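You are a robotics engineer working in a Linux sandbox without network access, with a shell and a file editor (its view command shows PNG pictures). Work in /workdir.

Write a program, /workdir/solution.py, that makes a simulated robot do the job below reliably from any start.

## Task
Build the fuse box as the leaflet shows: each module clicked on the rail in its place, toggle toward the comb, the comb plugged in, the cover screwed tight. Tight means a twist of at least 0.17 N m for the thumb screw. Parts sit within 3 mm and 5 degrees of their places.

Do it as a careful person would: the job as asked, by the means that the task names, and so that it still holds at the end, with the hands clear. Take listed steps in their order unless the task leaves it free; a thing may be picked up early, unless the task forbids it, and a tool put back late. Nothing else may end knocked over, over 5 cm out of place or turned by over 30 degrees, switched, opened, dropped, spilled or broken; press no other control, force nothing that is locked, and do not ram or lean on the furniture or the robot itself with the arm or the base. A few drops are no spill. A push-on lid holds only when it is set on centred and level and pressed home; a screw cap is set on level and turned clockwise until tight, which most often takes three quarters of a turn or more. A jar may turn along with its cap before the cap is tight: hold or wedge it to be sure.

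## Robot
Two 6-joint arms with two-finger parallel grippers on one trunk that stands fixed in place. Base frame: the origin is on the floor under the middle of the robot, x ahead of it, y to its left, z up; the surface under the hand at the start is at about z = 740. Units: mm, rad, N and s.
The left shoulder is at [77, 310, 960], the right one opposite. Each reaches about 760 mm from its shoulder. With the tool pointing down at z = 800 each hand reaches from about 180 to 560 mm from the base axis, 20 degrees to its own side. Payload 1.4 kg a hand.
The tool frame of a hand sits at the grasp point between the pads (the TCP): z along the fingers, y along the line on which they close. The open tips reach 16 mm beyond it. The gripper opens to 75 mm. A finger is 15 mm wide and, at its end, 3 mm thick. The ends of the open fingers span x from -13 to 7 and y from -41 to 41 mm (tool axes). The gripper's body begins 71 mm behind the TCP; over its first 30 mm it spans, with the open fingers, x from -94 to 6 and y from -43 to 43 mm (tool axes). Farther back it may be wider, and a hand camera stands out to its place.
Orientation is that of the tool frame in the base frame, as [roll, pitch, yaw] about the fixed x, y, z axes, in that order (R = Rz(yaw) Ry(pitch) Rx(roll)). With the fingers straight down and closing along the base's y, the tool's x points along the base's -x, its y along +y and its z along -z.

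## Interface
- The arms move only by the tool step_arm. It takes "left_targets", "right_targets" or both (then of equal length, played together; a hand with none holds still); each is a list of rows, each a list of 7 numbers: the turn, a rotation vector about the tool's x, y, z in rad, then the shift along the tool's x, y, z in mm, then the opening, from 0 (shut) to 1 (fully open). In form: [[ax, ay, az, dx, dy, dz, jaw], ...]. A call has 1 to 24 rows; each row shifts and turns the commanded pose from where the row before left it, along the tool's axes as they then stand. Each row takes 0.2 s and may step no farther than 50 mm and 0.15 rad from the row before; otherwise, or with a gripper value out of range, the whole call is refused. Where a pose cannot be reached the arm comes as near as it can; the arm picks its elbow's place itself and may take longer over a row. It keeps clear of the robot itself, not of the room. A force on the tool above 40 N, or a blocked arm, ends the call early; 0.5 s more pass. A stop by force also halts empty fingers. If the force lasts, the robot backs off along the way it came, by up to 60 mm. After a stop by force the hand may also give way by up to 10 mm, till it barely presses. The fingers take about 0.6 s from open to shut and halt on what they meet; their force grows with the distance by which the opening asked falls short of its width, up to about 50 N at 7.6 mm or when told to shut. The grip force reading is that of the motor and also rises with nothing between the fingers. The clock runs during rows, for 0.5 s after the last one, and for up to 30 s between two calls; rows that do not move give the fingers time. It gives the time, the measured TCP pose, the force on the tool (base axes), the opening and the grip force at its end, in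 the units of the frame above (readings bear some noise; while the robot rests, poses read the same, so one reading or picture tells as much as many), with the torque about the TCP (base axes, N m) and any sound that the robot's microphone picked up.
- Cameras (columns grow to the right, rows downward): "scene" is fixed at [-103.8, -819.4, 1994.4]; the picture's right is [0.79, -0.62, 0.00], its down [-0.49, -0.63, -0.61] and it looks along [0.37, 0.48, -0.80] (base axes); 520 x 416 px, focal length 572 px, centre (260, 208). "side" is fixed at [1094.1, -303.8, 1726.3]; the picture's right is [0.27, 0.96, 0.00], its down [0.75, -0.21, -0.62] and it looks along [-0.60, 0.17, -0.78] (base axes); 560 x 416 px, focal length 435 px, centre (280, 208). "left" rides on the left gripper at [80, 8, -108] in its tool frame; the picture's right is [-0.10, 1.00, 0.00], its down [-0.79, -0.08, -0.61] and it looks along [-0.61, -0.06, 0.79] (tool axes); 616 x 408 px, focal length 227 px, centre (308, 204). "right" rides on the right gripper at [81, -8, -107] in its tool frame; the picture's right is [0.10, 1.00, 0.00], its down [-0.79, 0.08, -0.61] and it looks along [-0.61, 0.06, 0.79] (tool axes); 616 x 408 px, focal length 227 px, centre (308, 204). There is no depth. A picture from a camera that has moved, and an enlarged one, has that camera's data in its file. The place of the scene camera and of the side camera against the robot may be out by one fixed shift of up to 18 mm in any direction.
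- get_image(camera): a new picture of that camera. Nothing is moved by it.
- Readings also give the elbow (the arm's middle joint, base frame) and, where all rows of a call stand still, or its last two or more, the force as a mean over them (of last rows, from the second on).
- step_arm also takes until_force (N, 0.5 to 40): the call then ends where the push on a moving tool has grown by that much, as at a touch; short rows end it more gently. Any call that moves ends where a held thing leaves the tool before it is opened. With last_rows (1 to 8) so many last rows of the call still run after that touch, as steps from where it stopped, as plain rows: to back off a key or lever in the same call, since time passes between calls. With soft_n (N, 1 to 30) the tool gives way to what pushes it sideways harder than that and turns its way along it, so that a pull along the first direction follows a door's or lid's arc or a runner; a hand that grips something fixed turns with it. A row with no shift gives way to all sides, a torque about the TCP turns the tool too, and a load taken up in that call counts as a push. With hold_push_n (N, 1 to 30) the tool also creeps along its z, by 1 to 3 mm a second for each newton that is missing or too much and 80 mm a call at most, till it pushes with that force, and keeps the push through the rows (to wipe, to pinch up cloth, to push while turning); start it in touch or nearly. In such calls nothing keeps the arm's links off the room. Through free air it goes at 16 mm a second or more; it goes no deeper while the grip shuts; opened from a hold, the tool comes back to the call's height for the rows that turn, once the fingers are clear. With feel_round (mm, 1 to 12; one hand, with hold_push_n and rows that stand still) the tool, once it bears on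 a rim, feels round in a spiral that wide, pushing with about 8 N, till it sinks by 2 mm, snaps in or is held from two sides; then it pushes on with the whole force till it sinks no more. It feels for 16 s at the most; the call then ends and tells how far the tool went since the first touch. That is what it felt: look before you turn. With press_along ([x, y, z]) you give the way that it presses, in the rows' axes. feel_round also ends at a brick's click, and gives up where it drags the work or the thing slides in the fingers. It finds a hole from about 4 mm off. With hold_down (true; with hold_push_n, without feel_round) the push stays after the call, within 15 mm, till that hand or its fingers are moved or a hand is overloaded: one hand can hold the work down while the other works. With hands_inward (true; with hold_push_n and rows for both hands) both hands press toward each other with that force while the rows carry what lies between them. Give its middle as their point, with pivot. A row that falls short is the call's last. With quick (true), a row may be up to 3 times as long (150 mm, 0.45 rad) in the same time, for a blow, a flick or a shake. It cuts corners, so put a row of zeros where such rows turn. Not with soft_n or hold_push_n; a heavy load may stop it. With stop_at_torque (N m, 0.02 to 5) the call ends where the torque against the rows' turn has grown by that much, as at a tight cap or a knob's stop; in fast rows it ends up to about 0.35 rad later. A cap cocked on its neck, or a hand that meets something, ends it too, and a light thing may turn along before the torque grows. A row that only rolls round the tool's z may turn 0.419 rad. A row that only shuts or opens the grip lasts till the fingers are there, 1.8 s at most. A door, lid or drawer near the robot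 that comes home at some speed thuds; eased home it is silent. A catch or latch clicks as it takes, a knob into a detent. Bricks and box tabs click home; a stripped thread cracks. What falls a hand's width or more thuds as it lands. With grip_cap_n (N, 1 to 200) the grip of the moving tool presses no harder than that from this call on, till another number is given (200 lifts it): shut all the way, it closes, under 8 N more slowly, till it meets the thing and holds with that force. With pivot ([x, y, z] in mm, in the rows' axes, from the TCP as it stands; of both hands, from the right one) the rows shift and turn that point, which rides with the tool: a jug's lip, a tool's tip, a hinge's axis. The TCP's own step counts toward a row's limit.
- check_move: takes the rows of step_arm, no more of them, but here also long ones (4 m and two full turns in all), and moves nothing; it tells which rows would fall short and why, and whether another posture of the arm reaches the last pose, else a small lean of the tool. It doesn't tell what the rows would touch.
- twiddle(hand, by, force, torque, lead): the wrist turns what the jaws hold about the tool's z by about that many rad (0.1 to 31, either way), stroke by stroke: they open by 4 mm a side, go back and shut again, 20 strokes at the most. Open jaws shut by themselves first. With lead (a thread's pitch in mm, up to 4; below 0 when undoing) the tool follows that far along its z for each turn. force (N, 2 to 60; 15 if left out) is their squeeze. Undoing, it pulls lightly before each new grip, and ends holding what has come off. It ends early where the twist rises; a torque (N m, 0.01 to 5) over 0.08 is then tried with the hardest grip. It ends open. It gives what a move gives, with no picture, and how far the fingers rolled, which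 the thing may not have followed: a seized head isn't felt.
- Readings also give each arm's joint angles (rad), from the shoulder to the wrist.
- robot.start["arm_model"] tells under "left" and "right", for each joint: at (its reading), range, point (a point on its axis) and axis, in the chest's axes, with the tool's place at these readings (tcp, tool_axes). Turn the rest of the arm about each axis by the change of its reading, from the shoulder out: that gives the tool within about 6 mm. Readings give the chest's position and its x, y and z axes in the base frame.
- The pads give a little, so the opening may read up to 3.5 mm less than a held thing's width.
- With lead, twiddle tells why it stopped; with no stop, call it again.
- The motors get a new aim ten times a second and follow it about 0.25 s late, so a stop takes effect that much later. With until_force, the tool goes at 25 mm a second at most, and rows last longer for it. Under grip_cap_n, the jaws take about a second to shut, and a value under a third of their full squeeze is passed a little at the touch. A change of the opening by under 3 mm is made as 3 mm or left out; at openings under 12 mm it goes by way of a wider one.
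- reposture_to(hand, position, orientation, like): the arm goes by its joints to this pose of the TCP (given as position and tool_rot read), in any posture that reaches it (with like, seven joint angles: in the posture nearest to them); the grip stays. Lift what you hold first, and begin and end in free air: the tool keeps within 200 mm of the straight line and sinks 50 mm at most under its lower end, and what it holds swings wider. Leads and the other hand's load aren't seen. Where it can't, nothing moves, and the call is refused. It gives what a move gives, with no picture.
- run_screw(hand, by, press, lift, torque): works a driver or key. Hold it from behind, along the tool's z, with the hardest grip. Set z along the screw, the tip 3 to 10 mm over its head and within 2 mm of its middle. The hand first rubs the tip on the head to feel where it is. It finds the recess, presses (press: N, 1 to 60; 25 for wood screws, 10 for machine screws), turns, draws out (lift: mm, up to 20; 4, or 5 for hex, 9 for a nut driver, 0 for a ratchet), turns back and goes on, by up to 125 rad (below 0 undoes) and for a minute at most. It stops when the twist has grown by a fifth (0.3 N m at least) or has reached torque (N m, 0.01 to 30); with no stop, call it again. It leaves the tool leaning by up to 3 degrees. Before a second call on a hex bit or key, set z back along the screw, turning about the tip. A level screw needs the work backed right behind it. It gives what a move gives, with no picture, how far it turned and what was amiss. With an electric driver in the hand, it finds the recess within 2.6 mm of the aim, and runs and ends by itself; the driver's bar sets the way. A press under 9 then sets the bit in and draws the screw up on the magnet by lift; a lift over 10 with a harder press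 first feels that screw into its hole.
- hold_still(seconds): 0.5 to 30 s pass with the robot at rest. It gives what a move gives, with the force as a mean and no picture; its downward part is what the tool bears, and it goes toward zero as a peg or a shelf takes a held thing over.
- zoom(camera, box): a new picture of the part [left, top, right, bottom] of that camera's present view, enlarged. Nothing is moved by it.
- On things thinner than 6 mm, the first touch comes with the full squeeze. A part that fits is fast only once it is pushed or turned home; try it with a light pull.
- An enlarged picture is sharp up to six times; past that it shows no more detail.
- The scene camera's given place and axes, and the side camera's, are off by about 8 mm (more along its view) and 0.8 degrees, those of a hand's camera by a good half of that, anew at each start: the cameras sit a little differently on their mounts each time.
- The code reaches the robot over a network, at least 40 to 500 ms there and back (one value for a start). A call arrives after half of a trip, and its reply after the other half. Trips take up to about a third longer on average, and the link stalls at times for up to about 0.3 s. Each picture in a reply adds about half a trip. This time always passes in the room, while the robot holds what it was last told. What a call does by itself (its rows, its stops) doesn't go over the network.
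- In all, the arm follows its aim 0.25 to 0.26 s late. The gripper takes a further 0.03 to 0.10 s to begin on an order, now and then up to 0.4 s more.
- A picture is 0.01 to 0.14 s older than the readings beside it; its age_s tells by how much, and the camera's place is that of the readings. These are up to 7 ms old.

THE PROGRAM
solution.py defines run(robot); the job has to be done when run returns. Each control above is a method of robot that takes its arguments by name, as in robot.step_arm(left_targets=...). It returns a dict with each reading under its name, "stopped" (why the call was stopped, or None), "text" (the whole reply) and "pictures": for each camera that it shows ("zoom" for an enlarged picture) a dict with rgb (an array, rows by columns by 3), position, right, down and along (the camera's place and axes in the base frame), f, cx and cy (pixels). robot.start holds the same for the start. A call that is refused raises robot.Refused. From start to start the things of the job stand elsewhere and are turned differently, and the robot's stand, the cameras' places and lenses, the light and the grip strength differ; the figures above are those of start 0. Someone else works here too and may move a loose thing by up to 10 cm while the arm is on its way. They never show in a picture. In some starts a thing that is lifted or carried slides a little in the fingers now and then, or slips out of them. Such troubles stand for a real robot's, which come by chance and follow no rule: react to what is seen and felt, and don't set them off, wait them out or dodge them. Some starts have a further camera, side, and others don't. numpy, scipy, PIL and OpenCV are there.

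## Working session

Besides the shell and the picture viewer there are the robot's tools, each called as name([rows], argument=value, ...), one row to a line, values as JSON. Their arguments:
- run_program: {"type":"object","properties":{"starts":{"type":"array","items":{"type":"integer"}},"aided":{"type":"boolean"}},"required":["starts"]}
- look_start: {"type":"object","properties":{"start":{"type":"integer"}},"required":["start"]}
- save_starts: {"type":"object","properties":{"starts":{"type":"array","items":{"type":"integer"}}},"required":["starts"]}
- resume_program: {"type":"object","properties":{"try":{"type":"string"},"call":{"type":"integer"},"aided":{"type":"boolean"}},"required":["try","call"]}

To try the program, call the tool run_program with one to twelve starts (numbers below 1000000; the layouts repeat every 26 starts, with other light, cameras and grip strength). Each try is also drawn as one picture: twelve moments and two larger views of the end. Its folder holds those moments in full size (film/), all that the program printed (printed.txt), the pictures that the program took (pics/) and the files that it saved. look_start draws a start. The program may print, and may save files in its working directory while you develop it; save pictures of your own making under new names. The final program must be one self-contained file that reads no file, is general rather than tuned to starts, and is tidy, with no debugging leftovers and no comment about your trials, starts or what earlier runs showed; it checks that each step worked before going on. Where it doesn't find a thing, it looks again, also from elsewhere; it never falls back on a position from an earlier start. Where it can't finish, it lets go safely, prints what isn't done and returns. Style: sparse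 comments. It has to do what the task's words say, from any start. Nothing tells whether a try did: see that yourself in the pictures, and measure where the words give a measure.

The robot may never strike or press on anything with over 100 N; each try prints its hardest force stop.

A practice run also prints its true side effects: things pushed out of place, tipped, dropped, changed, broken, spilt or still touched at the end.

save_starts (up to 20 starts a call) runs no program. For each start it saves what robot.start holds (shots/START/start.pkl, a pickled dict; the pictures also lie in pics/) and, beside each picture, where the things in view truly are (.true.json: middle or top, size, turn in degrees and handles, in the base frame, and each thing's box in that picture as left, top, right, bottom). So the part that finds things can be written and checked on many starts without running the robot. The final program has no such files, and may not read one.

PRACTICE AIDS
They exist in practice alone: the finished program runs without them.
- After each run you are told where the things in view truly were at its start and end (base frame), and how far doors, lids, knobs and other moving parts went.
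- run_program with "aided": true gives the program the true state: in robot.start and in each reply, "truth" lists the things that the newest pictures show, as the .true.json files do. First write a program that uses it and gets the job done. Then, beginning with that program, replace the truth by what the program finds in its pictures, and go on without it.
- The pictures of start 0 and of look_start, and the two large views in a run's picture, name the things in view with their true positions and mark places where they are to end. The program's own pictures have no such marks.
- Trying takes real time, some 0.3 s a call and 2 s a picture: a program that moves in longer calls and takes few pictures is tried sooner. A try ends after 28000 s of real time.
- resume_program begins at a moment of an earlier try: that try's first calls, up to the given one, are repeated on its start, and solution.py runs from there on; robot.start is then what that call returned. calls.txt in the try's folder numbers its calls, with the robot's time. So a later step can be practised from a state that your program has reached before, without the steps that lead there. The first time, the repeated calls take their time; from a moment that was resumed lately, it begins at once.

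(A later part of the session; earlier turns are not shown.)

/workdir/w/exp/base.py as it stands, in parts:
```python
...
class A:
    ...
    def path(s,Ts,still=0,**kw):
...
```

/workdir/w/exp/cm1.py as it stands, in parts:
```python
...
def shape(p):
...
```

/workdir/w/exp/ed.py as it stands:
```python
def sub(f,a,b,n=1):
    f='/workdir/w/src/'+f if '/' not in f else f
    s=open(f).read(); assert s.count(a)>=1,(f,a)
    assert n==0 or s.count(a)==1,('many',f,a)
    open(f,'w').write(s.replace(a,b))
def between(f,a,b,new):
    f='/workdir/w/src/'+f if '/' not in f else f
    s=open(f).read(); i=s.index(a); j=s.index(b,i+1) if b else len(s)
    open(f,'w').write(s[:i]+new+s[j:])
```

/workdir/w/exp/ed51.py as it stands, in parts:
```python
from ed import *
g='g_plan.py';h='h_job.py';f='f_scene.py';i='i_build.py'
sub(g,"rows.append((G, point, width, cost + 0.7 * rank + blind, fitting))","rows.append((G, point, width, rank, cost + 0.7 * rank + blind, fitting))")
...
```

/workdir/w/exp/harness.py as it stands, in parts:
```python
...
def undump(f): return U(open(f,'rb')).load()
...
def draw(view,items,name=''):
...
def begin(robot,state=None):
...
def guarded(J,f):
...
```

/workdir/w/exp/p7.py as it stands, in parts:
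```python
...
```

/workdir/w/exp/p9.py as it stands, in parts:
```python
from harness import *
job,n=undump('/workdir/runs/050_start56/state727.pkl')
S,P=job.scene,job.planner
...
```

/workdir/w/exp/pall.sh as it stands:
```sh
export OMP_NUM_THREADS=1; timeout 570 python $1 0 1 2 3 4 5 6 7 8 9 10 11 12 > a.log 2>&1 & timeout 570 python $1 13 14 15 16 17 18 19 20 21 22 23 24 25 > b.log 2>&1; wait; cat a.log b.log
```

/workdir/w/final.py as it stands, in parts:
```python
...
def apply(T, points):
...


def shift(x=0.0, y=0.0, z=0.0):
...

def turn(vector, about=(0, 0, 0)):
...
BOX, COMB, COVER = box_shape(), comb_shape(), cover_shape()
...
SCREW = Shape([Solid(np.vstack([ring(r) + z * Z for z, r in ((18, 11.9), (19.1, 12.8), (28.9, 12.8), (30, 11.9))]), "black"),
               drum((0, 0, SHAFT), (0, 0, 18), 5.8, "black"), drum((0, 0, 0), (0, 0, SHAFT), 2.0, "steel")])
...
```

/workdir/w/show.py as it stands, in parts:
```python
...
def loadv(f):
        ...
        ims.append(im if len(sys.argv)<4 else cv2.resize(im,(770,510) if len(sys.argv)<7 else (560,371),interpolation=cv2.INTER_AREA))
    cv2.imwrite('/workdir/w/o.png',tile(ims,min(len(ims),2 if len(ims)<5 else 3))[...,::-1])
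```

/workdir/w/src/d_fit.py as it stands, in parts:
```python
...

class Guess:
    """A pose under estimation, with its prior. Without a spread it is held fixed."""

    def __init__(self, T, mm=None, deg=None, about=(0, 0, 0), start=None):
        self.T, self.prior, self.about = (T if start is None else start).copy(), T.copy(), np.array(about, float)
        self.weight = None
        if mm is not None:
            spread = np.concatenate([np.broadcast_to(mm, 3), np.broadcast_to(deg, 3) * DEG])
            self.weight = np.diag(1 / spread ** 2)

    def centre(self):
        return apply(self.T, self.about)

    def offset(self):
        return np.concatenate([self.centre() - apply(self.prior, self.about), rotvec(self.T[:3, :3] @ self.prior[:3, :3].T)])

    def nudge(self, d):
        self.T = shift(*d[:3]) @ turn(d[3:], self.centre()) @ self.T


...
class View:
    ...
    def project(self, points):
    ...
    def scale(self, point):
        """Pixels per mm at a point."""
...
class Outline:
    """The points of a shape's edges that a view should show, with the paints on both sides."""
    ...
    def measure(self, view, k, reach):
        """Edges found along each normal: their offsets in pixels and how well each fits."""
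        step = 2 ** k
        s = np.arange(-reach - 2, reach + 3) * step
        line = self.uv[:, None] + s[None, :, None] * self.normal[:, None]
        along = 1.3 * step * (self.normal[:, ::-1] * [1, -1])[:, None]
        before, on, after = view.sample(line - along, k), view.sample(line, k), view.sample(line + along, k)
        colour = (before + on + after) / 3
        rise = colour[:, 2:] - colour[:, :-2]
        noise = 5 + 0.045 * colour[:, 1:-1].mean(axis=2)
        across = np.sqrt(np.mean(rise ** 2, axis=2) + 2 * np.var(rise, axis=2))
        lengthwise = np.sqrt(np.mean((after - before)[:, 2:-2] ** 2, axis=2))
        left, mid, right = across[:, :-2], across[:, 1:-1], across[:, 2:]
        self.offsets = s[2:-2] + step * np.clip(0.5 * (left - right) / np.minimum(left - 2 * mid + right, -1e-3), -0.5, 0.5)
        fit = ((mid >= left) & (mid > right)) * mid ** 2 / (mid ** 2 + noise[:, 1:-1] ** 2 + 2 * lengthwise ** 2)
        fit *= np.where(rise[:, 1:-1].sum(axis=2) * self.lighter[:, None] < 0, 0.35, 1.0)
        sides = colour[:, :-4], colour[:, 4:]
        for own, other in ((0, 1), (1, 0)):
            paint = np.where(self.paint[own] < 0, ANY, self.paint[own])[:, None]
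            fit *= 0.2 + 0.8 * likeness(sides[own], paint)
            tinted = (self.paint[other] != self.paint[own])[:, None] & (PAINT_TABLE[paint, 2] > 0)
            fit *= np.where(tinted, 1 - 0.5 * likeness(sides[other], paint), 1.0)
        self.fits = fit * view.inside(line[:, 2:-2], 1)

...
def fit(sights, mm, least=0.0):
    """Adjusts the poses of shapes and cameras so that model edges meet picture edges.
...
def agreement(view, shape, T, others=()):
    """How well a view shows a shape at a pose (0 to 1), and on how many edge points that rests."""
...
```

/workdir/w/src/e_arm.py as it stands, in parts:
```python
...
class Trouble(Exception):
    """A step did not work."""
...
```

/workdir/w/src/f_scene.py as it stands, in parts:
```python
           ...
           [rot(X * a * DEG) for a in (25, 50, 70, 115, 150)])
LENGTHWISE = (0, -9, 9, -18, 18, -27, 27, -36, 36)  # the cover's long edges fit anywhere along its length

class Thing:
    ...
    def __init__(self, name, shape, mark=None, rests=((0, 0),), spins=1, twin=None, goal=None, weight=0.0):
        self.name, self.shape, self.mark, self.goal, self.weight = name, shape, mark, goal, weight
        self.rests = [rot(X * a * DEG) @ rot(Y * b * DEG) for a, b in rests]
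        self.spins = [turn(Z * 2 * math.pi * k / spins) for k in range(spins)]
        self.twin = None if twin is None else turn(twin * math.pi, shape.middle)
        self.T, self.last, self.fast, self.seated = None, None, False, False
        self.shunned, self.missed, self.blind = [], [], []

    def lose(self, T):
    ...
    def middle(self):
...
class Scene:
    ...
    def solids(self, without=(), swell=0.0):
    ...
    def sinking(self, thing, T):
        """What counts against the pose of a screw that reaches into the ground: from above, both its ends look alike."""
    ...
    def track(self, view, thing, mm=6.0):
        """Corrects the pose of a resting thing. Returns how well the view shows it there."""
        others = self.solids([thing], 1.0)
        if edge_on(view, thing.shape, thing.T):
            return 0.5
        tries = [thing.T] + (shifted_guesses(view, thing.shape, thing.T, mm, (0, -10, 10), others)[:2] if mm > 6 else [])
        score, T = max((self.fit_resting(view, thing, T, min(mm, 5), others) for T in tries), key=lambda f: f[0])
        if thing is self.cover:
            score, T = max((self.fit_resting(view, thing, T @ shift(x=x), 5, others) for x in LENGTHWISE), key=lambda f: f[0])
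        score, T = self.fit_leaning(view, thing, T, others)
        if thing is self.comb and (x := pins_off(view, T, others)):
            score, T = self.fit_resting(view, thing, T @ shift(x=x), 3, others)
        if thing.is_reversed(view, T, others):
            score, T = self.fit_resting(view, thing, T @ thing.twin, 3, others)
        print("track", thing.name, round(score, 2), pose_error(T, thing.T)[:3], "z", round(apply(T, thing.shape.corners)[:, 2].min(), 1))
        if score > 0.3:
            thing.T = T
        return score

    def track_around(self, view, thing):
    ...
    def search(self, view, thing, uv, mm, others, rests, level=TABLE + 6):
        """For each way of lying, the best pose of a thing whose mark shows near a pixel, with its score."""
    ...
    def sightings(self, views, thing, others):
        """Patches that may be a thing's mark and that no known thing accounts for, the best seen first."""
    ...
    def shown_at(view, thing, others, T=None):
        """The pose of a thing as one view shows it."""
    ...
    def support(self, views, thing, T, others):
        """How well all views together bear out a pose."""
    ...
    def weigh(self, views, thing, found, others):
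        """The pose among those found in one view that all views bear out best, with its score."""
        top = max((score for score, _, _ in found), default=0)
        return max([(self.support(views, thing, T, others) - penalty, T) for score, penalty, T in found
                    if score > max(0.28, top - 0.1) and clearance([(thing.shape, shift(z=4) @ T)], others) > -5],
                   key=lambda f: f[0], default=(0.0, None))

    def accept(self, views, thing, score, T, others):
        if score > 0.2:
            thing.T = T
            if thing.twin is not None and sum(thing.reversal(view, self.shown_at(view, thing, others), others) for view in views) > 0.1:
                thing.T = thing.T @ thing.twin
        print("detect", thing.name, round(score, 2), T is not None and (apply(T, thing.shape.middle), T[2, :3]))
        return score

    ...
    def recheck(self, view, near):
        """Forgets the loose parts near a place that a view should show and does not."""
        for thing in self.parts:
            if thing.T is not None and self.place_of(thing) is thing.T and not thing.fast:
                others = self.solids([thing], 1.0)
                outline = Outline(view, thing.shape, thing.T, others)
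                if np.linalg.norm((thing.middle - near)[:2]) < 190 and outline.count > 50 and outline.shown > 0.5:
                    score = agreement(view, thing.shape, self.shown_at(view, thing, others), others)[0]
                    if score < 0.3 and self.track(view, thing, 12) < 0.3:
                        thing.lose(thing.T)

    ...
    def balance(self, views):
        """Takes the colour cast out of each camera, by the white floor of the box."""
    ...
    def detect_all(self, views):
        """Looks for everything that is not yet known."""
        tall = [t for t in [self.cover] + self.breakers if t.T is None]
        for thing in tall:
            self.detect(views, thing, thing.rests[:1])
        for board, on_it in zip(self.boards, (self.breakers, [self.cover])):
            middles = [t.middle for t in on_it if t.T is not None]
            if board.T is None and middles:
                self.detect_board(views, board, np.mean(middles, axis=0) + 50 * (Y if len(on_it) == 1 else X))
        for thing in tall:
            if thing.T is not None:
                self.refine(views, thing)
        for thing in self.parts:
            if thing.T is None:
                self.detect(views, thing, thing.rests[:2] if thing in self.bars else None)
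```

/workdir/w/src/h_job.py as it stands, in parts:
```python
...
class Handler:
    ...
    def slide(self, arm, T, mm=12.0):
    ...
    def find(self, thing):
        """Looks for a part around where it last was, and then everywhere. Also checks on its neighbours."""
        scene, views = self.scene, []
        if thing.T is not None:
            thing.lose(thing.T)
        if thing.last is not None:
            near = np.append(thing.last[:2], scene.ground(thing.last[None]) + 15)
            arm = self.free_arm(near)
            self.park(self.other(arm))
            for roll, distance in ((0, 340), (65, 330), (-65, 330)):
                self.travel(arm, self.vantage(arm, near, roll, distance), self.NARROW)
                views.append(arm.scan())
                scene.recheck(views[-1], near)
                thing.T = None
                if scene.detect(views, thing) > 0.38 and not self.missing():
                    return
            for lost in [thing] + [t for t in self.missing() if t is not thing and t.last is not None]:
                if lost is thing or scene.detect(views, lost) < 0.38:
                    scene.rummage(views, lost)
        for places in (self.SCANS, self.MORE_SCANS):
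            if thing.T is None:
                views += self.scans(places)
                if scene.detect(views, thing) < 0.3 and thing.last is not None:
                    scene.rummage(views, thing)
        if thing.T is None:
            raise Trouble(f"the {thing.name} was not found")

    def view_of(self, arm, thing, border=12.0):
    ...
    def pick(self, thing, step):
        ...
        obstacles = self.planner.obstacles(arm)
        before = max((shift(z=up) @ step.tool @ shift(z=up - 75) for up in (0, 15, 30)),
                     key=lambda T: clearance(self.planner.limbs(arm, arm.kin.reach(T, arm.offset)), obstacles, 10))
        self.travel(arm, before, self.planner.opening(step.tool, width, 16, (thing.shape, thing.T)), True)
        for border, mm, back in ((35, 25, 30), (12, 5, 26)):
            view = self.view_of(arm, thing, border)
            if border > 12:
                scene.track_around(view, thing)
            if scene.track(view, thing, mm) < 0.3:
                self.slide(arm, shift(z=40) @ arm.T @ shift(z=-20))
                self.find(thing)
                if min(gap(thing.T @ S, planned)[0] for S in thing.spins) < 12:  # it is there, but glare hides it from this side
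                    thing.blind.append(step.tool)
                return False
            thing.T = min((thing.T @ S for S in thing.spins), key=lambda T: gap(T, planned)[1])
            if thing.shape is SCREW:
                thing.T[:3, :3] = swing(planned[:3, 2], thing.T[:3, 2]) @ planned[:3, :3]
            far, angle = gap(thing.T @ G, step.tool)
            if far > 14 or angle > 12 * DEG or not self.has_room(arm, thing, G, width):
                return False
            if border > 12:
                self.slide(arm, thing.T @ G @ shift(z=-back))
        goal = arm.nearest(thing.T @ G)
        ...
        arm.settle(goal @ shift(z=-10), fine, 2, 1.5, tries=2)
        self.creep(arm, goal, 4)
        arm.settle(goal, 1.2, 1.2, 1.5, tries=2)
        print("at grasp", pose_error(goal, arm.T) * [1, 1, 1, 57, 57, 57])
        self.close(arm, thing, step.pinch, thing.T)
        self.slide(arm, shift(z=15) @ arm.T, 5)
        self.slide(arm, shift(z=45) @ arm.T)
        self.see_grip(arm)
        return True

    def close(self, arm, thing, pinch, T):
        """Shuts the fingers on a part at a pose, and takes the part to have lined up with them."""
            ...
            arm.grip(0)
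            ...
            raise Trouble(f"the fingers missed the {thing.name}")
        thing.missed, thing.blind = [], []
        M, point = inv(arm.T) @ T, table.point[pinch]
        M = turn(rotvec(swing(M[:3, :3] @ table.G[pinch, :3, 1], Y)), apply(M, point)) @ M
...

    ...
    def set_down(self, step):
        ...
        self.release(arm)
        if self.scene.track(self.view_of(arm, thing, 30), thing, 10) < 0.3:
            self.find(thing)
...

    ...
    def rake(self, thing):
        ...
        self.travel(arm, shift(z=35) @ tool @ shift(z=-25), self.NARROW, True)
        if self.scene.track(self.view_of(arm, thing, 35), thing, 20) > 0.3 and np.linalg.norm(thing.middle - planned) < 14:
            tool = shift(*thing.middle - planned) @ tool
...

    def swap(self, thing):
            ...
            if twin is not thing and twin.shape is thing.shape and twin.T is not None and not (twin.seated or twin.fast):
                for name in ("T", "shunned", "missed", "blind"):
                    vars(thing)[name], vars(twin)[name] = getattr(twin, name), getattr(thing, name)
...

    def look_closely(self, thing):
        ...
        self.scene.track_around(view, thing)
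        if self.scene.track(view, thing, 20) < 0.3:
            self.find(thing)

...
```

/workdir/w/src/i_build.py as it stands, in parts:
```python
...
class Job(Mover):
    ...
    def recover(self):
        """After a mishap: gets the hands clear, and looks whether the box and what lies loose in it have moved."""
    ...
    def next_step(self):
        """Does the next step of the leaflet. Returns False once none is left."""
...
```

```bash
cd /workdir/w/exp; bash pall.sh p7.py | grep -o "^[0-9]* \|...bar r[0-9]* up[-0-9]* \[[^]]*\]" | tr '\n' ' ' | sed 's/ \([0-9]*\)  /\n\1 /g'
```

```text
0  blubar r579 up1 [Lw12t30] grebar r669 up1 [Lw12t36k35]
1 2  blubar r648 up1 [Lw12t41]
3 grebar r567 up1 [Lw12t24k10]
4 blubar r690 up1 [Lw12t42k42] grebar r582 up1 [Lw12t26k14]
5 blubar r587 up0 [Lw28t45k12]
6 blubar r635 up1 [Lw12t39k9] grebar r618 up1 [Lw12t28k22]
7 blubar r613 up1 [Lw12t36k2] grebar r615 up1 [Lw12t35k4]
8 9  blubar r652 up1 [Lw12t34k34] grebar r635 up0 [Lw28t45k12]
10 grebar r656 up1 [Lw12t26k24]
12 blubar r579 up1 [Lw12t30]
13 14  blubar r589 up1 [Lw12t30]
15 blubar r649 up1 [NONE]
16 grebar r658 up1 [Lw12t45]
17 blubar r621 up1 [Lw12t32k28] grebar r647 up1 [Lw12t41]
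18 blubar r666 up1 [Lw12t46k12] grebar r635 up1 [Lw70t36]
19 grebar r616 up1 [Lw12t19k17]
20 grebar r577 up1 [Lw12t12k11]
21 blubar r546 up1 [Lw12t19k4]
22 23  blubar r655 up0 [Lw28t34k12]
25 grebar r630 up1 [Lw70t45] 
```

```bash
cd /workdir/w; cat stub.py; cat > /workdir/solution.py <<'E'
import sys
sys.path.insert(0,'/workdir/w/exp')
from harness import *
def run(robot):
    J=begin(robot,'050_start56/state727')
    def go():
        J.recover()
        while not J.scene.bars[0].seated: J.next_step()
    guarded(J,go)
E
```

```text
import sys;sys.path[:0]=['/workdir/w/exp']
from harness import *
def run(robot): begin(robot);J=Job(R[0]);guarded(J,lambda:(J.build(),J.finish()))
```

resume_program(try="050_start56", call=727)

```text
start 56: the program ran to its end; ended at 1149 s after 128 calls; force stops 0; side effects: none; picture: runs/051_start56/film.png
truly, at the start (base frame, mm): fuse box middle [670.0, -120.0, 785.0], turned -90.0 degrees; neutral bar middle [742.0, 405.0, 754.0], turned -76.0 degrees; earth bar middle [615.0, 123.0, 754.0], turned -57.0 degrees; busbar comb middle [462.0, -179.0, 749.0], turned 84.0 degrees; fuse box cover middle [560.0, -567.0, 788.0], turned -176.0 degrees; earth leakage module middle [497.0, 48.0, 758.0], turned -128.0 degrees; rail breaker middle [459.0, 220.0, 792.0], turned -89.0 degrees; rail breaker middle [458.0, 364.0, 792.0], turned -89.0 degrees; rail breaker middle [576.0, 269.0, 792.0], turned -89.0 degrees; rail breaker middle [576.0, 221.0, 792.0], turned -89.0 degrees; rail breaker middle [458.0, 316.0, 792.0], turned -89.0 degrees; rail breaker middle [459.0, 268.0, 792.0], turned -89.0 degrees; thumb screw middle [387.0, -103.0, 755.0], turned 95.0 degrees; thumb screw middle [387.0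, -213.0, 755.0], turned 146.0 degrees; cover board middle [548.0, -464.0, 754.0], turned -79.0 degrees; breaker board middle [554.0, 293.0, 749.0], turned -89.0 degrees
truly, at the end (base frame, mm): fuse box middle [380.0, -7.0, 785.0], turned -95.0 degrees; neutral bar middle [442.0, 35.0, 776.0], turned -95.0 degrees; earth bar middle [358.0, 470.0, 754.0], turned -61.0 degrees; busbar comb middle [336.0, -278.0, 749.0], turned -102.0 degrees; fuse box cover middle [560.0, -567.0, 788.0], turned -176.0 degrees; earth leakage module middle [352.0, 349.0, 758.0], turned -41.0 degrees; rail breaker middle [459.0, 220.0, 792.0], turned -89.0 degrees; rail breaker middle [458.0, 364.0, 792.0], turned -89.0 degrees; rail breaker middle [576.0, 269.0, 792.0], turned -89.0 degrees; rail breaker middle [576.0, 221.0, 792.0], turned -89.0 degrees; rail breaker middle [458.0, 316.0, 792.0], turned -89.0 degrees; rail breaker middle [459.0, 268.0, 792.0], turned -89.0 degrees; thumb screw middle [366.0, 223.0, 752.0], turned -122.0 degrees; thumb screw middle [373.0, -211.0, 752.0], turned 124.0 degrees; breaker board middle [554.0, 293.0, 749.0], turned -89.0 degrees
seated|1
```

```bash
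cd /workdir/runs; cut -c1-160 051_start56/log.txt | head -60; grep -n "screw" 050_start56/log.txt | cut -c1-150 | head -70
```

```text
[727] resume gap left 0.46 30.0
[727] resume gap right 0.58 26.8
[727] == STATE trouble t 959.4 cpu 0.7 wall 607.54
[734] box left 0.48 off [  2.3  -1.7   1.2 -11.7 -10.3  -3.6]
[734] chain blue bar None
[737] track blue bar 0.62 [-4.5 -1.2 -4. ] z 735.7
[737] chain blue bar None
[737] chain blue bar None
[741] track blue bar 0.61 [-2.   1.1 -5.6] z 734.2
[747] rake [-1.9 -0.1 -0.4 -0.2  0.6  0.1] [-44.1 -23.5   0. ] 48.0
[748] raked [38.7 21.  -0.2 -0.2  1.9 -0.5]
[757] detect blue bar 0.39 (array([697.5, 407. , 742.6]), array([-0.,  1.,  0.]))
[764] detect blue bar 0.47 (array([698.2, 407.8, 742. ]), array([0., 1., 0.]))
[772] detect blue bar 0.47 (array([698.2, 407.8, 742. ]), array([0., 1., 0.]))
[772] detect blue bar 0.53 (array([698.2, 407.8, 742. ]), array([0., 1., 0.]))
[772] detect thumb screw 0.0 False
[772] detect thumb screw 0.0 False
[772] chain blue bar ['left 70.0 air', 'right 11.9 fit']
[775] around breaker board 0.55 193 0.03 [-2.5 -1.6 -1.5]
[775] track blue bar 0.53 [-2.9 -1.3 -3.9] z 736.1
[777] track blue bar 0.52 [ 0.2 -0.  -0.5] z 735.5
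[784] at grasp [ 0.3  0.4 -1.  -0.3  0.1  0.2]
[785] closed blue bar 69.4 of 70.0
[788] held blue bar 0.26 0.6 [-1.6  0.6  1.8  0.8 -0.3  2.9]
[788] chain blue bar ['left 70.0 air', 'right 11.9 fit']
[791] held blue bar 0.53 0.61 [-0.  -0.5 -0.3 -1.6  0.9 -0.9]
[796] offered 0.67 0.38 0.44 0.52 [-1.4  0.4  1.2  1.  -1.1  0.2] [ 0.   0.8  0.4  0.5 -0.3  1. ]
[799] offered 0.68 0.29 0.45 0.54 [ 0.7  1.3 -0.4 -0.2  0.3 -0.3] [ 0.   0.2  0.1  0.2 -0.   0.3]
[807] closed blue bar 11.0 of 11.9
[813] held blue bar 0.19 0.68 [ 1.8 -0.  -0.5  0.3  0.2  0.4]
[815] chain blue bar ['right 11.9 fit']
[819] held blue bar 0.48 0.55 [ 0.2  0.  -0.1 -0.2  0.4 -0.2]
[820] box right 0.59 off [ 2.3  2.3  2.8 11.1  4.1  0.6]
[821] held blue bar 0.54 0.57 [0. 0. 0. 0. 0. 0.]
[828] box right 0.58 off [-0.2  2.4  1.4  8.7  4.1  1.8]
[829] held blue bar 0.48 0.51 [0. 0. 0. 0. 0. 0.]
[829] aligned 8.2 [ 0.4 -1.4 -1.1 -0.5  0.3  0.1]
[832] box right 0.58 off [-0.1  1.7  1.   6.9  3.4  1.3]
[833] held blue bar 0.49 0.52 [ 0.2  0.2 -0.2 -0.4  0.2  0.1]
[833] aligned 8.2 [-0.5 -0.9 -0.7 -0.5  0.9  0.1]
[837] box right 0.58 off [-0.2  1.4  0.5  6.5  3.5  1.1]
[838] held blue bar 0.53 0.56 [0. 0. 0. 0. 0. 0.]
[838] aligned 8.2 [-0.1 -0.5 -0.4 -0.4  0.8  0.6]
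[839]   dip [0. 0. 0.] [ 0.6  0.2 10.5 -0.1  0.5  0.6] [-3.4 -3.1  1.9]
[840]   feed 7.98 [ 0.5 -1.3  4.8 -0.4  0.2 -0.1] [12.5  9.2 -0.3]
[841]   feed 5.48 [ 0.8 -1.1  4.2 -0.2 -0.1 -0.1] [ 8.3  5.5 -0.2]
[842]   feed 2.98 [ 0.8 -1.1  0.4 -0.  -0.2 -0.1] [7.3 5.6 0.4]
[843]   feed 0.48 [ 0.6 -0.9  0.4  0.  -0.2 -0.1] [-6.6 -6.7 -0.1]
[844]   feed -2.02 [ 1.1 -0.5  0.6  0.1 -0.2 -0.1] [-10.4 -10.5  -0.3]
[845]   feed -4.52 [ 1.1 -0.5  0.5  0.1 -0.2 -0.1] [4.  3.4 5. ]
[846]   press 5 [ 0.7  0.3 -0.8] [ 5.7  5.2 11.9]
[847]   press 10 [ 0.3 -0.1 -2. ] [ 1.5  1.  16.9]
[854] box right 0.56 off [ 0.6  0.4  0.5  4.9  2.8 -0.9]
[855] inspect blue bar 0.45 [ 0.3  0.2  0.4 -0.4  0.3  0. ]
[855] == STATE blue bar t 1148.4 cpu 18.32 wall 779.99
[855] == STATE end t 1148.4 cpu 18.32 wall 779.99
38:[85] detect thumb screw 0.52 (array([ 381.9, -206.2,  754.5]), array([-0., -0.,  1.]))
39:[85] detect thumb screw 0.5 (array([379.9, -95.9, 755. ]), array([-0., -0.,  1.]))
103:[289] chain thumb screw ['left 24.4 stand']
104:[295] track thumb screw 0.4 [-3.  -1.4  0.4] z 740.4
105:[297] track thumb screw 0.45 [-0.3  0.3  1.1] z 741.5
107:[303] closed thumb screw 23.2 of 24.4
108:[306] held thumb screw 0.5 0.55 [ 0.8 -0.7  0.   1.1  1.4 -0.2]
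109:[306] chain thumb screw ['left 24.4 stand']
110:[310] held thumb screw 0.33 0.37 [0. 0. 0. 0. 0. 0.]
111:[315] set down thumb screw [-0.2  0.2  1.5  0.  -0.2  0. ]
112:[321] track thumb screw 0.14 [ 9.  -2.   0.5] z 739.9
113:[328] detect thumb screw 0.08 (array([769.2, 620.2, 752.8]), array([ 0.,  1., -0.]))
114:[335] detect thumb screw 0.14 (array([348. , 233.5, 752.5]), array([0., 1., 0.]))
115:[343] detect thumb screw 0.14 (array([348. , 233.5, 752.5]), array([0., 1., 0.]))
116:[343] detect thumb screw 0.14 (array([348. , 233.4, 752.5]), array([0., 1., 0.]))
117:[402] detect thumb screw 0.16 (array([348. , 233.5, 752.5]), array([0., 1., 0.]))
118:[402] detect thumb screw 0.0 False
119:[476] detect thumb screw 0.18 (array([348. , 233.5, 752.5]), array([0., 1., 0.]))
120:[476] detect thumb screw 0.0 False
121:[476] TROUBLE Trying again: the thumb screw was not found.
125:[491] detect thumb screw 0.12 (array([809.5, 644.9, 752.9]), array([-0.,  1., -0.]))
126:[498] detect thumb screw 0.15 (array([348.2, 233.3, 752.4]), array([-0.,  1.,  0.]))
127:[506] detect thumb screw 0.15 (array([348.2, 233.3, 752.4]), array([-0.,  1.,  0.]))
128:[506] detect thumb screw 0.15 (array([348.2, 233.3, 752.5]), array([0., 1., 0.]))
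129:[565] detect thumb screw 0.17 (array([348.2, 233.3, 752.4]), array([-0.,  1.,  0.]))
130:[565] detect thumb screw 0.07 (array([346.7, 231.3, 751.3]), array([0. , 0.7, 0.7]))
131:[639] detect thumb screw 0.19 (array([348.2, 233.3, 752.4]), array([-0.,  1.,  0.]))
132:[639] detect thumb screw 0.07 (array([346.7, 231.3, 751.3]), array([0. , 0.7, 0.7]))
156:[725] detect thumb screw 0.0 False
157:[725] detect thumb screw 0.0 False
192:[773] Not done: blue bar, green bar, earth leakage module, orange breaker, blue breaker, blue breaker, yellow breaker, yellow breaker, red breaker
```

```bash
cd /workdir/w; cat show.py; cat exp/pv.py; cat > exp/s2.py <<'E'
from harness import *
import glob
job,n=undump('/workdir/runs/050_start56/state727.pkl');S=job.scene
out=[]
for f in sorted(glob.glob('/workdir/runs/050_start56/v/0[345]*screw*.pkl')):
    v,items,name=undump(f);n=int(os.path.basename(f)[:4])
    if n<320: continue
    v.rgb=cv2.imdecode(v.rgb,1);v.balance(v.gains)
    uv=v.project(np.array([348,233.5,752.5])).astype(int);r=int(40*v.scale(np.array([348,233.5,752.5])))
    im=cv2.getRectSubPix(v.rgb,(2*r,2*r),(float(uv[0]),float(uv[1])));im=cv2.resize(im,(400,400),interpolation=cv2.INTER_CUBIC);cv2.putText(im,str(n),(5,22),0,.7,(255,255,0),2);out.append(im)
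while len(out)%4: out.append(out[0]*0)
cv2.imwrite('/workdir/w/o.png',np.vstack([np.hstack(out[k:k+4]) for k in range(0,len(out),4)])[...,::-1])
E
cd exp; python3 s2.py
```

```text
import sys;sys.path[:0]=['/workdir/w/exp']
from harness import *
from util import tile
def loadv(f):
    v,items,name=undump(f);v.rgb=cv2.imdecode(v.rgb,1);return v,items,name
if __name__=='__main__':
    run=glob.glob(f'/workdir/runs/{sys.argv[1]}*')[0];ims=[]
    for n in sys.argv[2:]:
        L=[loadv(f) for f in sorted(glob.glob(f'{run}/v/{int(n):04d}_*'))]
        im=draw(L[0][0],[(s,L[0][0].eye.T@inv(v.eye.T)@T,o) for v,it,_ in L for s,T,o in it],f'{n} '+','.join(x[2] for x in L))
        ims.append(im if len(sys.argv)<4 else cv2.resize(im,(770,510) if len(sys.argv)<7 else (560,371),interpolation=cv2.INTER_AREA))
    cv2.imwrite('/workdir/w/o.png',tile(ims,min(len(ims),2 if len(ims)<5 else 3))[...,::-1])
import sys;sys.path[:0]=['/workdir/w']
from show import *
from PIL import Image
def pic(run,n):
    d=f'/workdir/runs/{run}'
    calls=[l.split() for l in open(d+'/calls.txt')]
    P=sorted(glob.glob(d+'/pics/*.json'),key=lambda f:int(os.path.basename(f).split('_')[0]));P=[p for p in P if not os.path.basename(p).startswith('000')]
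    p=dict(zip([int(c[0]) for c in calls if c[3] in('zoom','get_image')],P))[n]
    j=json.load(open(p));j['rgb']=np.array(Image.open(p[:-4]+'png').convert('RGB'));return j
def view(run,n,gains=1.0):
    j=pic(run,n);return View(j,Guess(camera_pose(j)),gains)
```

View /workdir/w/o.png

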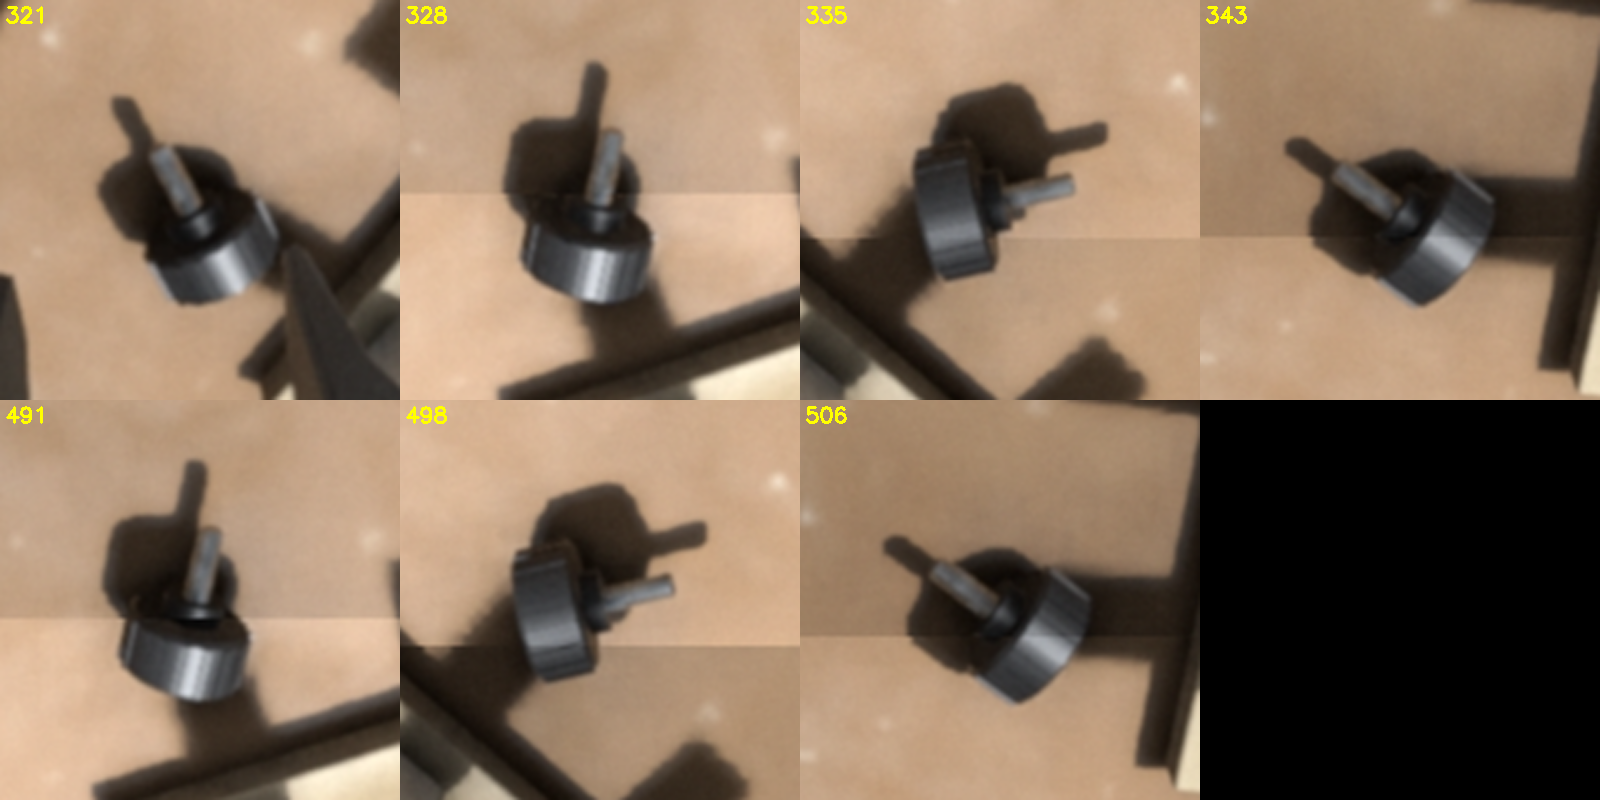

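```bash
cd /workdir/w/exp; cat > s3.py <<'E'
from pv import *
job,n=undump('/workdir/runs/050_start56/state476.pkl');S=job.scene
for t in S.things: t.blind=[]
V=[loadv(glob.glob(f'/workdir/runs/050_start56/v/0{n}_find_thumb*')[0])[0] for n in (328,335,343)]
th=[t for t in S.screws if t.T is None][0];others=S.solids([th],1.0)
print([(t.name,t.middle) for t in S.things if t.T is not None and np.linalg.norm(t.middle[:2]-(348,233))<220])
for s,view,uv,p in S.sightings(V,th,others)[:8]:
    print(V.index(view),round(s,2),p)
ims=[]
for v in V:
    found=S.search(v,th,v.project(np.array([345,225,752.])),16,others,th.rests)
    for sc,pen,T in found:
        print(V.index(v),round(sc,2),pen,apply(T,SCREW.middle),T[2,:3],'sup',round(S.support(V,th,T,others),2),[round(agreement(u,SCREW,S.shown_at(u,th,others,T),others)[0],2) for u in V],[Outline(u,SCREW,T,others).count for u in V],S.sinking(th,T))
    T=max(found,key=lambda f:f[0])[2];im=draw(v,[(SCREW,T,others)]);uv=v.project(apply(T,SCREW.middle));ims.append(cv2.resize(cv2.getRectSubPix(im,(120,120),tuple(map(float,uv))),(480,480),interpolation=cv2.INTER_CUBIC))
cv2.imwrite('/workdir/w/o.png',np.hstack(ims)[...,::-1])
E
python3 s3.py
```

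```text
[('breaker board', array([537.8, 305.5, 749. ])), ('earth leakage module', array([330.5, 359.8, 759.2])), ('orange breaker', array([444.7, 231.4, 791.7])), ('blue breaker', array([440.4, 377.5, 791.8])), ('blue breaker', array([560.4, 283.2, 792.1])), ('yellow breaker', array([562.6, 234.7, 790.9])), ('yellow breaker', array([441.4, 327.9, 793.2])), ('red breaker', array([443. , 279.8, 792.4]))]
1 1.98 [350.1 227.  770. ]
0 1.97 [301.9 382.  770. ]
1 1.97 [351.1 227.8 770. ]
2 1.9 [352.2 234.5 770. ]
2 1.88 [353.8 233.2 770. ]
0 1.77 [348.3 232.3 770. ]
2 0.49 [748.2 157.7 770. ]
1 0.45 [741.6 123.2 770. ]
0 0.18 0.0 [348.2 230.9 754.6] [-0.  0.  1.] sup 0.12 [0.18, 0.09, 0.15] [105, 113, 110] 0.0
0 0.17 0.0 [348.1 230.7 754.8] [-0.  0.  1.] sup 0.12 [0.19, 0.07, 0.15] [106, 113, 110] 0.0
0 0.19 0.04 [356.5 228.7 755. ] [-0. -0. -1.] sup 0.13 [0.19, 0.12, 0.13] [138, 149, 143] 0.0
1 0.09 0.0 [341.3 221.9 755.6] [-0. -0.  1.] sup 0.06 [0.06, 0.09, 0.04] [106, 116, 109] 0.0
1 0.09 0.0 [341.3 221.8 755.6] [-0. -0.  1.] sup 0.06 [0.06, 0.09, 0.04] [106, 116, 109] 0.0
1 0.08 0.04 [345.3 228.2 754.4] [ 0. -0. -1.] sup 0.08 [0.08, 0.08, 0.1] [140, 148, 143] 0.0
1 0.28 0.08 [348.  233.5 752.5] [0. 1. 0.] sup 0.22 [0.24, 0.28, 0.21] [124, 113, 124] 0.0
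2 0.16 0.0 [350.9 234.2 755.1] [-0. -0.  1.] sup 0.11 [0.18, 0.06, 0.15] [105, 112, 111] 0.0
2 0.14 0.0 [350.8 234.3 755.1] [-0. -0.  1.] sup 0.11 [0.19, 0.06, 0.14] [105, 113, 111] 0.0
2 0.12 0.04 [353.8 225.7 754.5] [ 0. -0. -1.] sup 0.12 [0.19, 0.09, 0.13] [138, 148, 143] 0.0
2 0.26 0.08 [348.  231.1 751.9] [-0.  1. -0.] sup 0.2 [0.22, 0.22, 0.25] [125, 114, 122] 0.0
```

View /workdir/w/o.png

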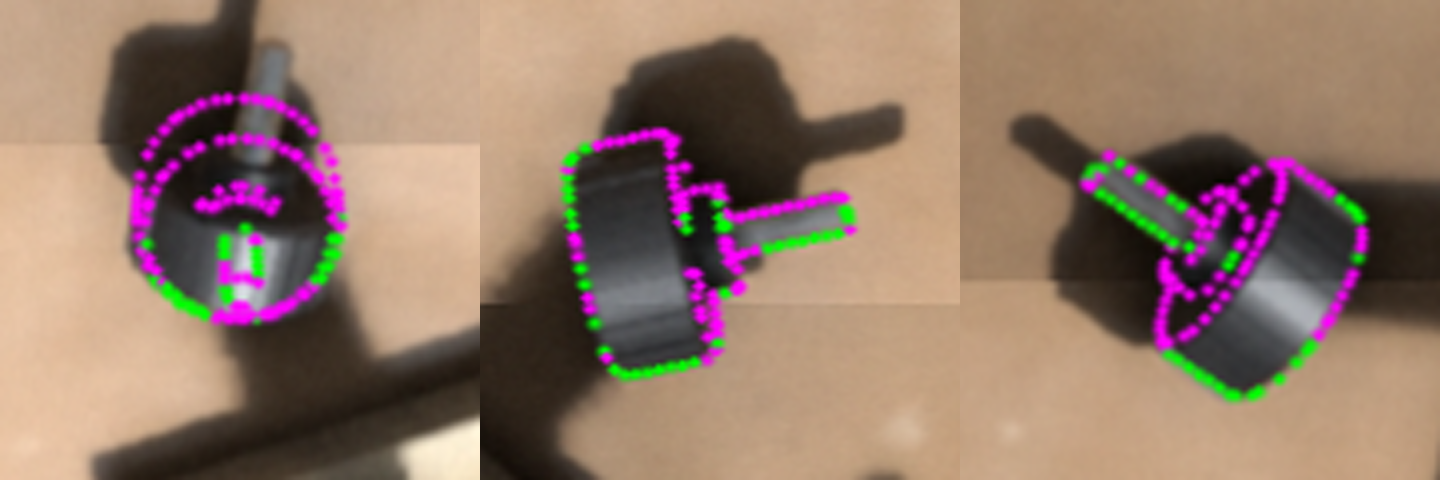

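```bash
cd /workdir/w/exp; cat > ed52.py <<'E'
from ed import *
d='d_fit.py'
sub(d,"""        fit *= np.where(rise[:, 1:-1].sum(axis=2) * self.lighter[:, None] < 0, 0.35, 1.0)
        sides = colour[:, :-4], colour[:, 4:]
""","""        sides = colour[:, :-4], colour[:, 4:]
        shade = (self.paint.min(axis=0) < 0)[:, None] & (np.minimum(*sides).max(axis=2) < SHADE[0])  # a black thing may outshine its shadow
        fit *= np.where((rise[:, 1:-1].sum(axis=2) * self.lighter[:, None] < 0) & ~shade, 0.35, 1.0)
""")
sub(d,"class Guess:","SHADE=[70]\nclass Guess:")
E
python3 ed52.py; python3 s3.py; cat > s4.py <<'E'
from pv import *
import d_fit,collections
res=collections.defaultdict(list)
files=[f for f in sorted(glob.glob('/workdir/runs/050_*/v/*')+glob.glob('/workdir/runs/047_*/v/*')) if re.search('track_thumb|track_comb|find_thumb|find_comb|inspect|held',f)] if (re:=__import__('re')) else 0
rng=np.random.default_rng(0)
for f in files:
    if 'held' in f and rng.random()<.8: continue
    v,items,name=undump(f)
    if not items or items[0][0] not in (SCREW,COMB): continue
    v.rgb=cv2.imdecode(v.rgb,1);shape,T,others=items[0];r=[]
    W=[shift(*rng.normal(0,1,2)*12,0)@turn(Z*rng.uniform(-3,3)*(shape is SCREW),apply(T,shape.middle))@T for _ in range(2)]
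    for s in (0,70):
        d_fit.SHADE[0]=s
        g=Guess(T,(5,5,3),3,shape.middle);fit([(v,shape,g,others)],3)
        w=[]
        for U in W:
            h=Guess(U,(5,5,3),3,shape.middle);fit([(v,shape,h,others)],3)
            w.append(agreement(v,shape,h.T,others)[0] if np.linalg.norm(h.centre()-g.centre())>5 else 0)
        r.append((agreement(v,shape,g.T,others)[0],max(w),g.centre()))
    res[name.split()[0],shape is SCREW].append((r[0][0],r[1][0],r[0][1],r[1][1],np.linalg.norm(r[0][2]-r[1][2])))
np.set_printoptions(precision=2)
for k,a in res.items():
    a=np.array(a);print(k,len(a),'true p10',np.percentile(a[:,:2],10,axis=0),'med',np.median(a[:,:2],axis=0),'false p90',np.percentile(a[:,2:4],90,axis=0),'max',a[:,2:4].max(0),'moved',np.percentile(a[:,4],[50,95,100]))
E
python3 s4.py
```

```text
[('breaker board', array([537.8, 305.5, 749. ])), ('earth leakage module', array([330.5, 359.8, 759.2])), ('orange breaker', array([444.7, 231.4, 791.7])), ('blue breaker', array([440.4, 377.5, 791.8])), ('blue breaker', array([560.4, 283.2, 792.1])), ('yellow breaker', array([562.6, 234.7, 790.9])), ('yellow breaker', array([441.4, 327.9, 793.2])), ('red breaker', array([443. , 279.8, 792.4]))]
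1 1.98 [350.1 227.  770. ]
0 1.97 [301.9 382.  770. ]
1 1.97 [351.1 227.8 770. ]
2 1.9 [352.2 234.5 770. ]
2 1.88 [353.8 233.2 770. ]
0 1.77 [348.3 232.3 770. ]
2 0.49 [748.2 157.7 770. ]
1 0.45 [741.6 123.2 770. ]
0 0.2 0.0 [348.5 231.1 753.9] [-0.  0.  1.] sup 0.11 [0.07, 0.12, 0.17] [105, 114, 109] 0.0
0 0.08 0.0 [348.4 230.8 754.5] [-0.  0.  1.] sup 0.11 [0.08, 0.13, 0.16] [105, 113, 110] 0.0
0 0.26 0.04 [356.6 228.8 755.6] [-0.1 -0.  -1. ] sup 0.15 [0.25, 0.1, 0.15] [136, 152, 144] 0.0
1 0.09 0.0 [341.7 222.  755.5] [-0.  0.  1.] sup 0.06 [0.07, 0.09, 0.05] [106, 116, 109] 0.0
1 0.09 0.0 [341.5 221.8 755.7] [-0.  0.  1.] sup 0.06 [0.07, 0.09, 0.06] [106, 116, 109] 0.0
1 0.09 0.04 [345.4 228.2 754.2] [ 0. -0. -1.] sup 0.09 [0.1, 0.09, 0.1] [137, 146, 144] 0.0
1 0.33 0.08 [348.  233.4 752.5] [0. 1. 0.] sup 0.25 [0.28, 0.33, 0.24] [124, 113, 124] 0.0
2 0.18 0.0 [350.9 234.3 755.2] [-0. -0.  1.] sup 0.11 [0.07, 0.11, 0.18] [105, 112, 111] 0.0
2 0.17 0.0 [350.8 234.3 755.1] [-0. -0.  1.] sup 0.11 [0.07, 0.12, 0.17] [105, 113, 111] 0.0
2 0.14 0.04 [354.3 225.9 754.5] [-0. -0. -1.] sup 0.14 [0.21, 0.12, 0.15] [137, 146, 143] 0.0
2 0.3 0.08 [347.9 231.2 752.1] [-0.  1. -0.] sup 0.24 [0.25, 0.26, 0.3] [124, 114, 122] 0.0
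('track', False) 235 true p10 [0.04 0.04] med [0.46 0.47] false p90 [0.36 0.37] max [0.51 0.54] moved [0.02 0.56 4.8 ]
('held', False) 57 true p10 [0.4  0.42] med [0.46 0.54] false p90 [0.45 0.5 ] max [0.6 0.6] moved [0.04 0.65 0.92]
('track', True) 137 true p10 [0.33 0.35] med [0.52 0.53] false p90 [0.09 0.13] max [0.18 0.26] moved [0.06 0.27 1.18]
('held', True) 54 true p10 [0.43 0.43] med [0.57 0.57] false p90 [0.15 0.16] max [0.18 0.22] moved [0.02 0.32 5.26]
('find', True) 30 true p10 [0.37 0.38] med [0.42 0.42] false p90 [0.09 0.1 ] max [0.17 0.17] moved [0.06 0.79 1.31]
('inspect', False) 23 true p10 [0.21 0.21] med [0.42 0.53] false p90 [0.32 0.46] max [0.56 0.59] moved [0.11 0.61 1.12]
('inspect', True) 72 true p10 [0.59 0.59] med [0.64 0.64] false p90 [0.15 0.14] max [0.36 0.32] moved [0.01 0.1  0.3 ]
('find', False) 143 true p10 [0.02 0.02] med [0.41 0.4 ] false p90 [0.46 0.46] max [0.62 0.62] moved [0.02 0.51 1.92]
```

```bash
cd /workdir/w; cp src_bak8/d_fit.py src/d_fit.py; cd exp; grep -n "track(" ../src/*.py | cut -c1-170; cat > ed53.py <<'E'
from ed import *
g='g_plan.py';h='h_job.py';f='f_scene.py';i='i_build.py'
sub(f,"""        self.shunned, self.missed, self.blind = [], [], []
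""","""        self.shunned, self.missed, self.blind, self.hunches, self.clarity = [], [], [], [], CLEAR
""")
sub(f,"LENGTHWISE = (","CLEAR, FAINT = 0.3, 0.18  # how well a part has to show from close by, as a rule and in bad light\nLENGTHWISE = (")
sub(f,'''"""Corrects the pose of a resting thing. Returns how well the view shows it there."""''','''"""Corrects the pose of a resting thing. Returns whether the view shows it there."""''')
sub(f,"""            return 0.5
""","""            return True
""")
sub(f,"""        if score > 0.3:
            thing.T = T
        return score
""","""        if score > thing.clarity:
            thing.T = T
        return score > thing.clarity
""")
sub(f,"if score < 0.3 and self.track(view, thing, 12) < 0.3:","if score < thing.clarity and not self.track(view, thing, 12):")
sub(f,"if score > max(0.28, top - 0.1) and","if score > max(0.23, top - 0.1) and")
sub(f,"""                thing.T = thing.T @ thing.twin
        print("detect\"""","""                thing.T = thing.T @ thing.twin
        elif score > 0.11:
            thing.hunches.append((score, T))
        print("detect\"""")
sub(h,"""        scene, views = self.scene, []
        if thing.T is not None:""","""        scene, views, thing.hunches = self.scene, [], []
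        if thing.T is not None:""")
sub(h,"""        if thing.T is None:
            raise Trouble(f"the {thing.name} was not found")
""","""        if thing.T is None and not thing.hunches:
            raise Trouble(f"the {thing.name} was not found")
        if thing.T is None:
            thing.T, thing.clarity = max(thing.hunches, key=lambda f: f[0])[1], FAINT
""")
sub(h,"if scene.track(view, thing, mm) < 0.3:","if not scene.track(view, thing, mm):")
sub(h,"""                    thing.blind.append(step.tool)
""","""                    thing.blind.append(step.tool)
                    thing.clarity = max(FAINT, thing.clarity - 0.05)
""")
sub(h,"thing.missed, thing.blind = [], []\n","thing.missed, thing.blind, thing.clarity = [], [], CLEAR\n")
sub(h,"if self.scene.track(self.view_of(arm, thing, 30), thing, 10) < 0.3:","if not self.scene.track(self.view_of(arm, thing, 30), thing, 10):")
sub(h,"thing, 20) > 0.3 and","thing, 20) and")
sub(h,"if self.scene.track(view, thing, 20) < 0.3:","if not self.scene.track(view, thing, 20):")
sub(h,'("T", "shunned", "missed", "blind")','("T", "shunned", "missed", "blind", "clarity")')
E
python3 ed53.py; grep -n "track(" ../src/*.py | cut -c1-170; cp ../stub.py /workdir/solution.py
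```

```text
../src/f_scene.py:299:    def track(self, view, thing, mm=6.0):
../src/f_scene.py:516:                    if score < 0.3 and self.track(view, thing, 12) < 0.3:
../src/f_scene.py:554:        self.track(max(views, key=lambda v: Outline(v, thing.shape, thing.T, others, most=2000).count), thing)
../src/h_job.py:174:            if scene.track(view, thing, mm) < 0.3:
../src/h_job.py:277:        if self.scene.track(self.view_of(arm, thing, 30), thing, 10) < 0.3:
../src/h_job.py:340:        if self.scene.track(self.view_of(arm, thing, 35), thing, 20) > 0.3 and np.linalg.norm(thing.middle - planned) < 14:
../src/h_job.py:366:        if self.scene.track(view, thing, 20) < 0.3:
../src/f_scene.py:300:    def track(self, view, thing, mm=6.0):
../src/f_scene.py:519:                    if score < thing.clarity and not self.track(view, thing, 12):
../src/f_scene.py:557:        self.track(max(views, key=lambda v: Outline(v, thing.shape, thing.T, others, most=2000).count), thing)
../src/h_job.py:176:            if not scene.track(view, thing, mm):
../src/h_job.py:280:        if not self.scene.track(self.view_of(arm, thing, 30), thing, 10):
../src/h_job.py:343:        if self.scene.track(self.view_of(arm, thing, 35), thing, 20) and np.linalg.norm(thing.middle - planned) < 14:
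../src/h_job.py:369:        if not self.scene.track(view, thing, 20):
```

```bash
cd /workdir/w/exp; cat > ed54.py <<'E'
from ed import *
h='h_job.py'
sub(h,"""                self.slide(arm, shift(z=40) @ arm.T @ shift(z=-20))
                self.find(thing)
""","""                self.slide(arm, shift(z=40) @ arm.T @ shift(z=-20))
                if thing.clarity == FAINT:
                    thing.missed.append(planned)
                self.find(thing)
""")
E
python3 ed54.py; python3 -c "from harness import *; print('ok')"; cat /workdir/solution.py
```

```text
ok
import sys;sys.path[:0]=['/workdir/w/exp']
from harness import *
def run(robot): begin(robot);J=Job(R[0]);guarded(J,lambda:(J.build(),J.finish()))
```

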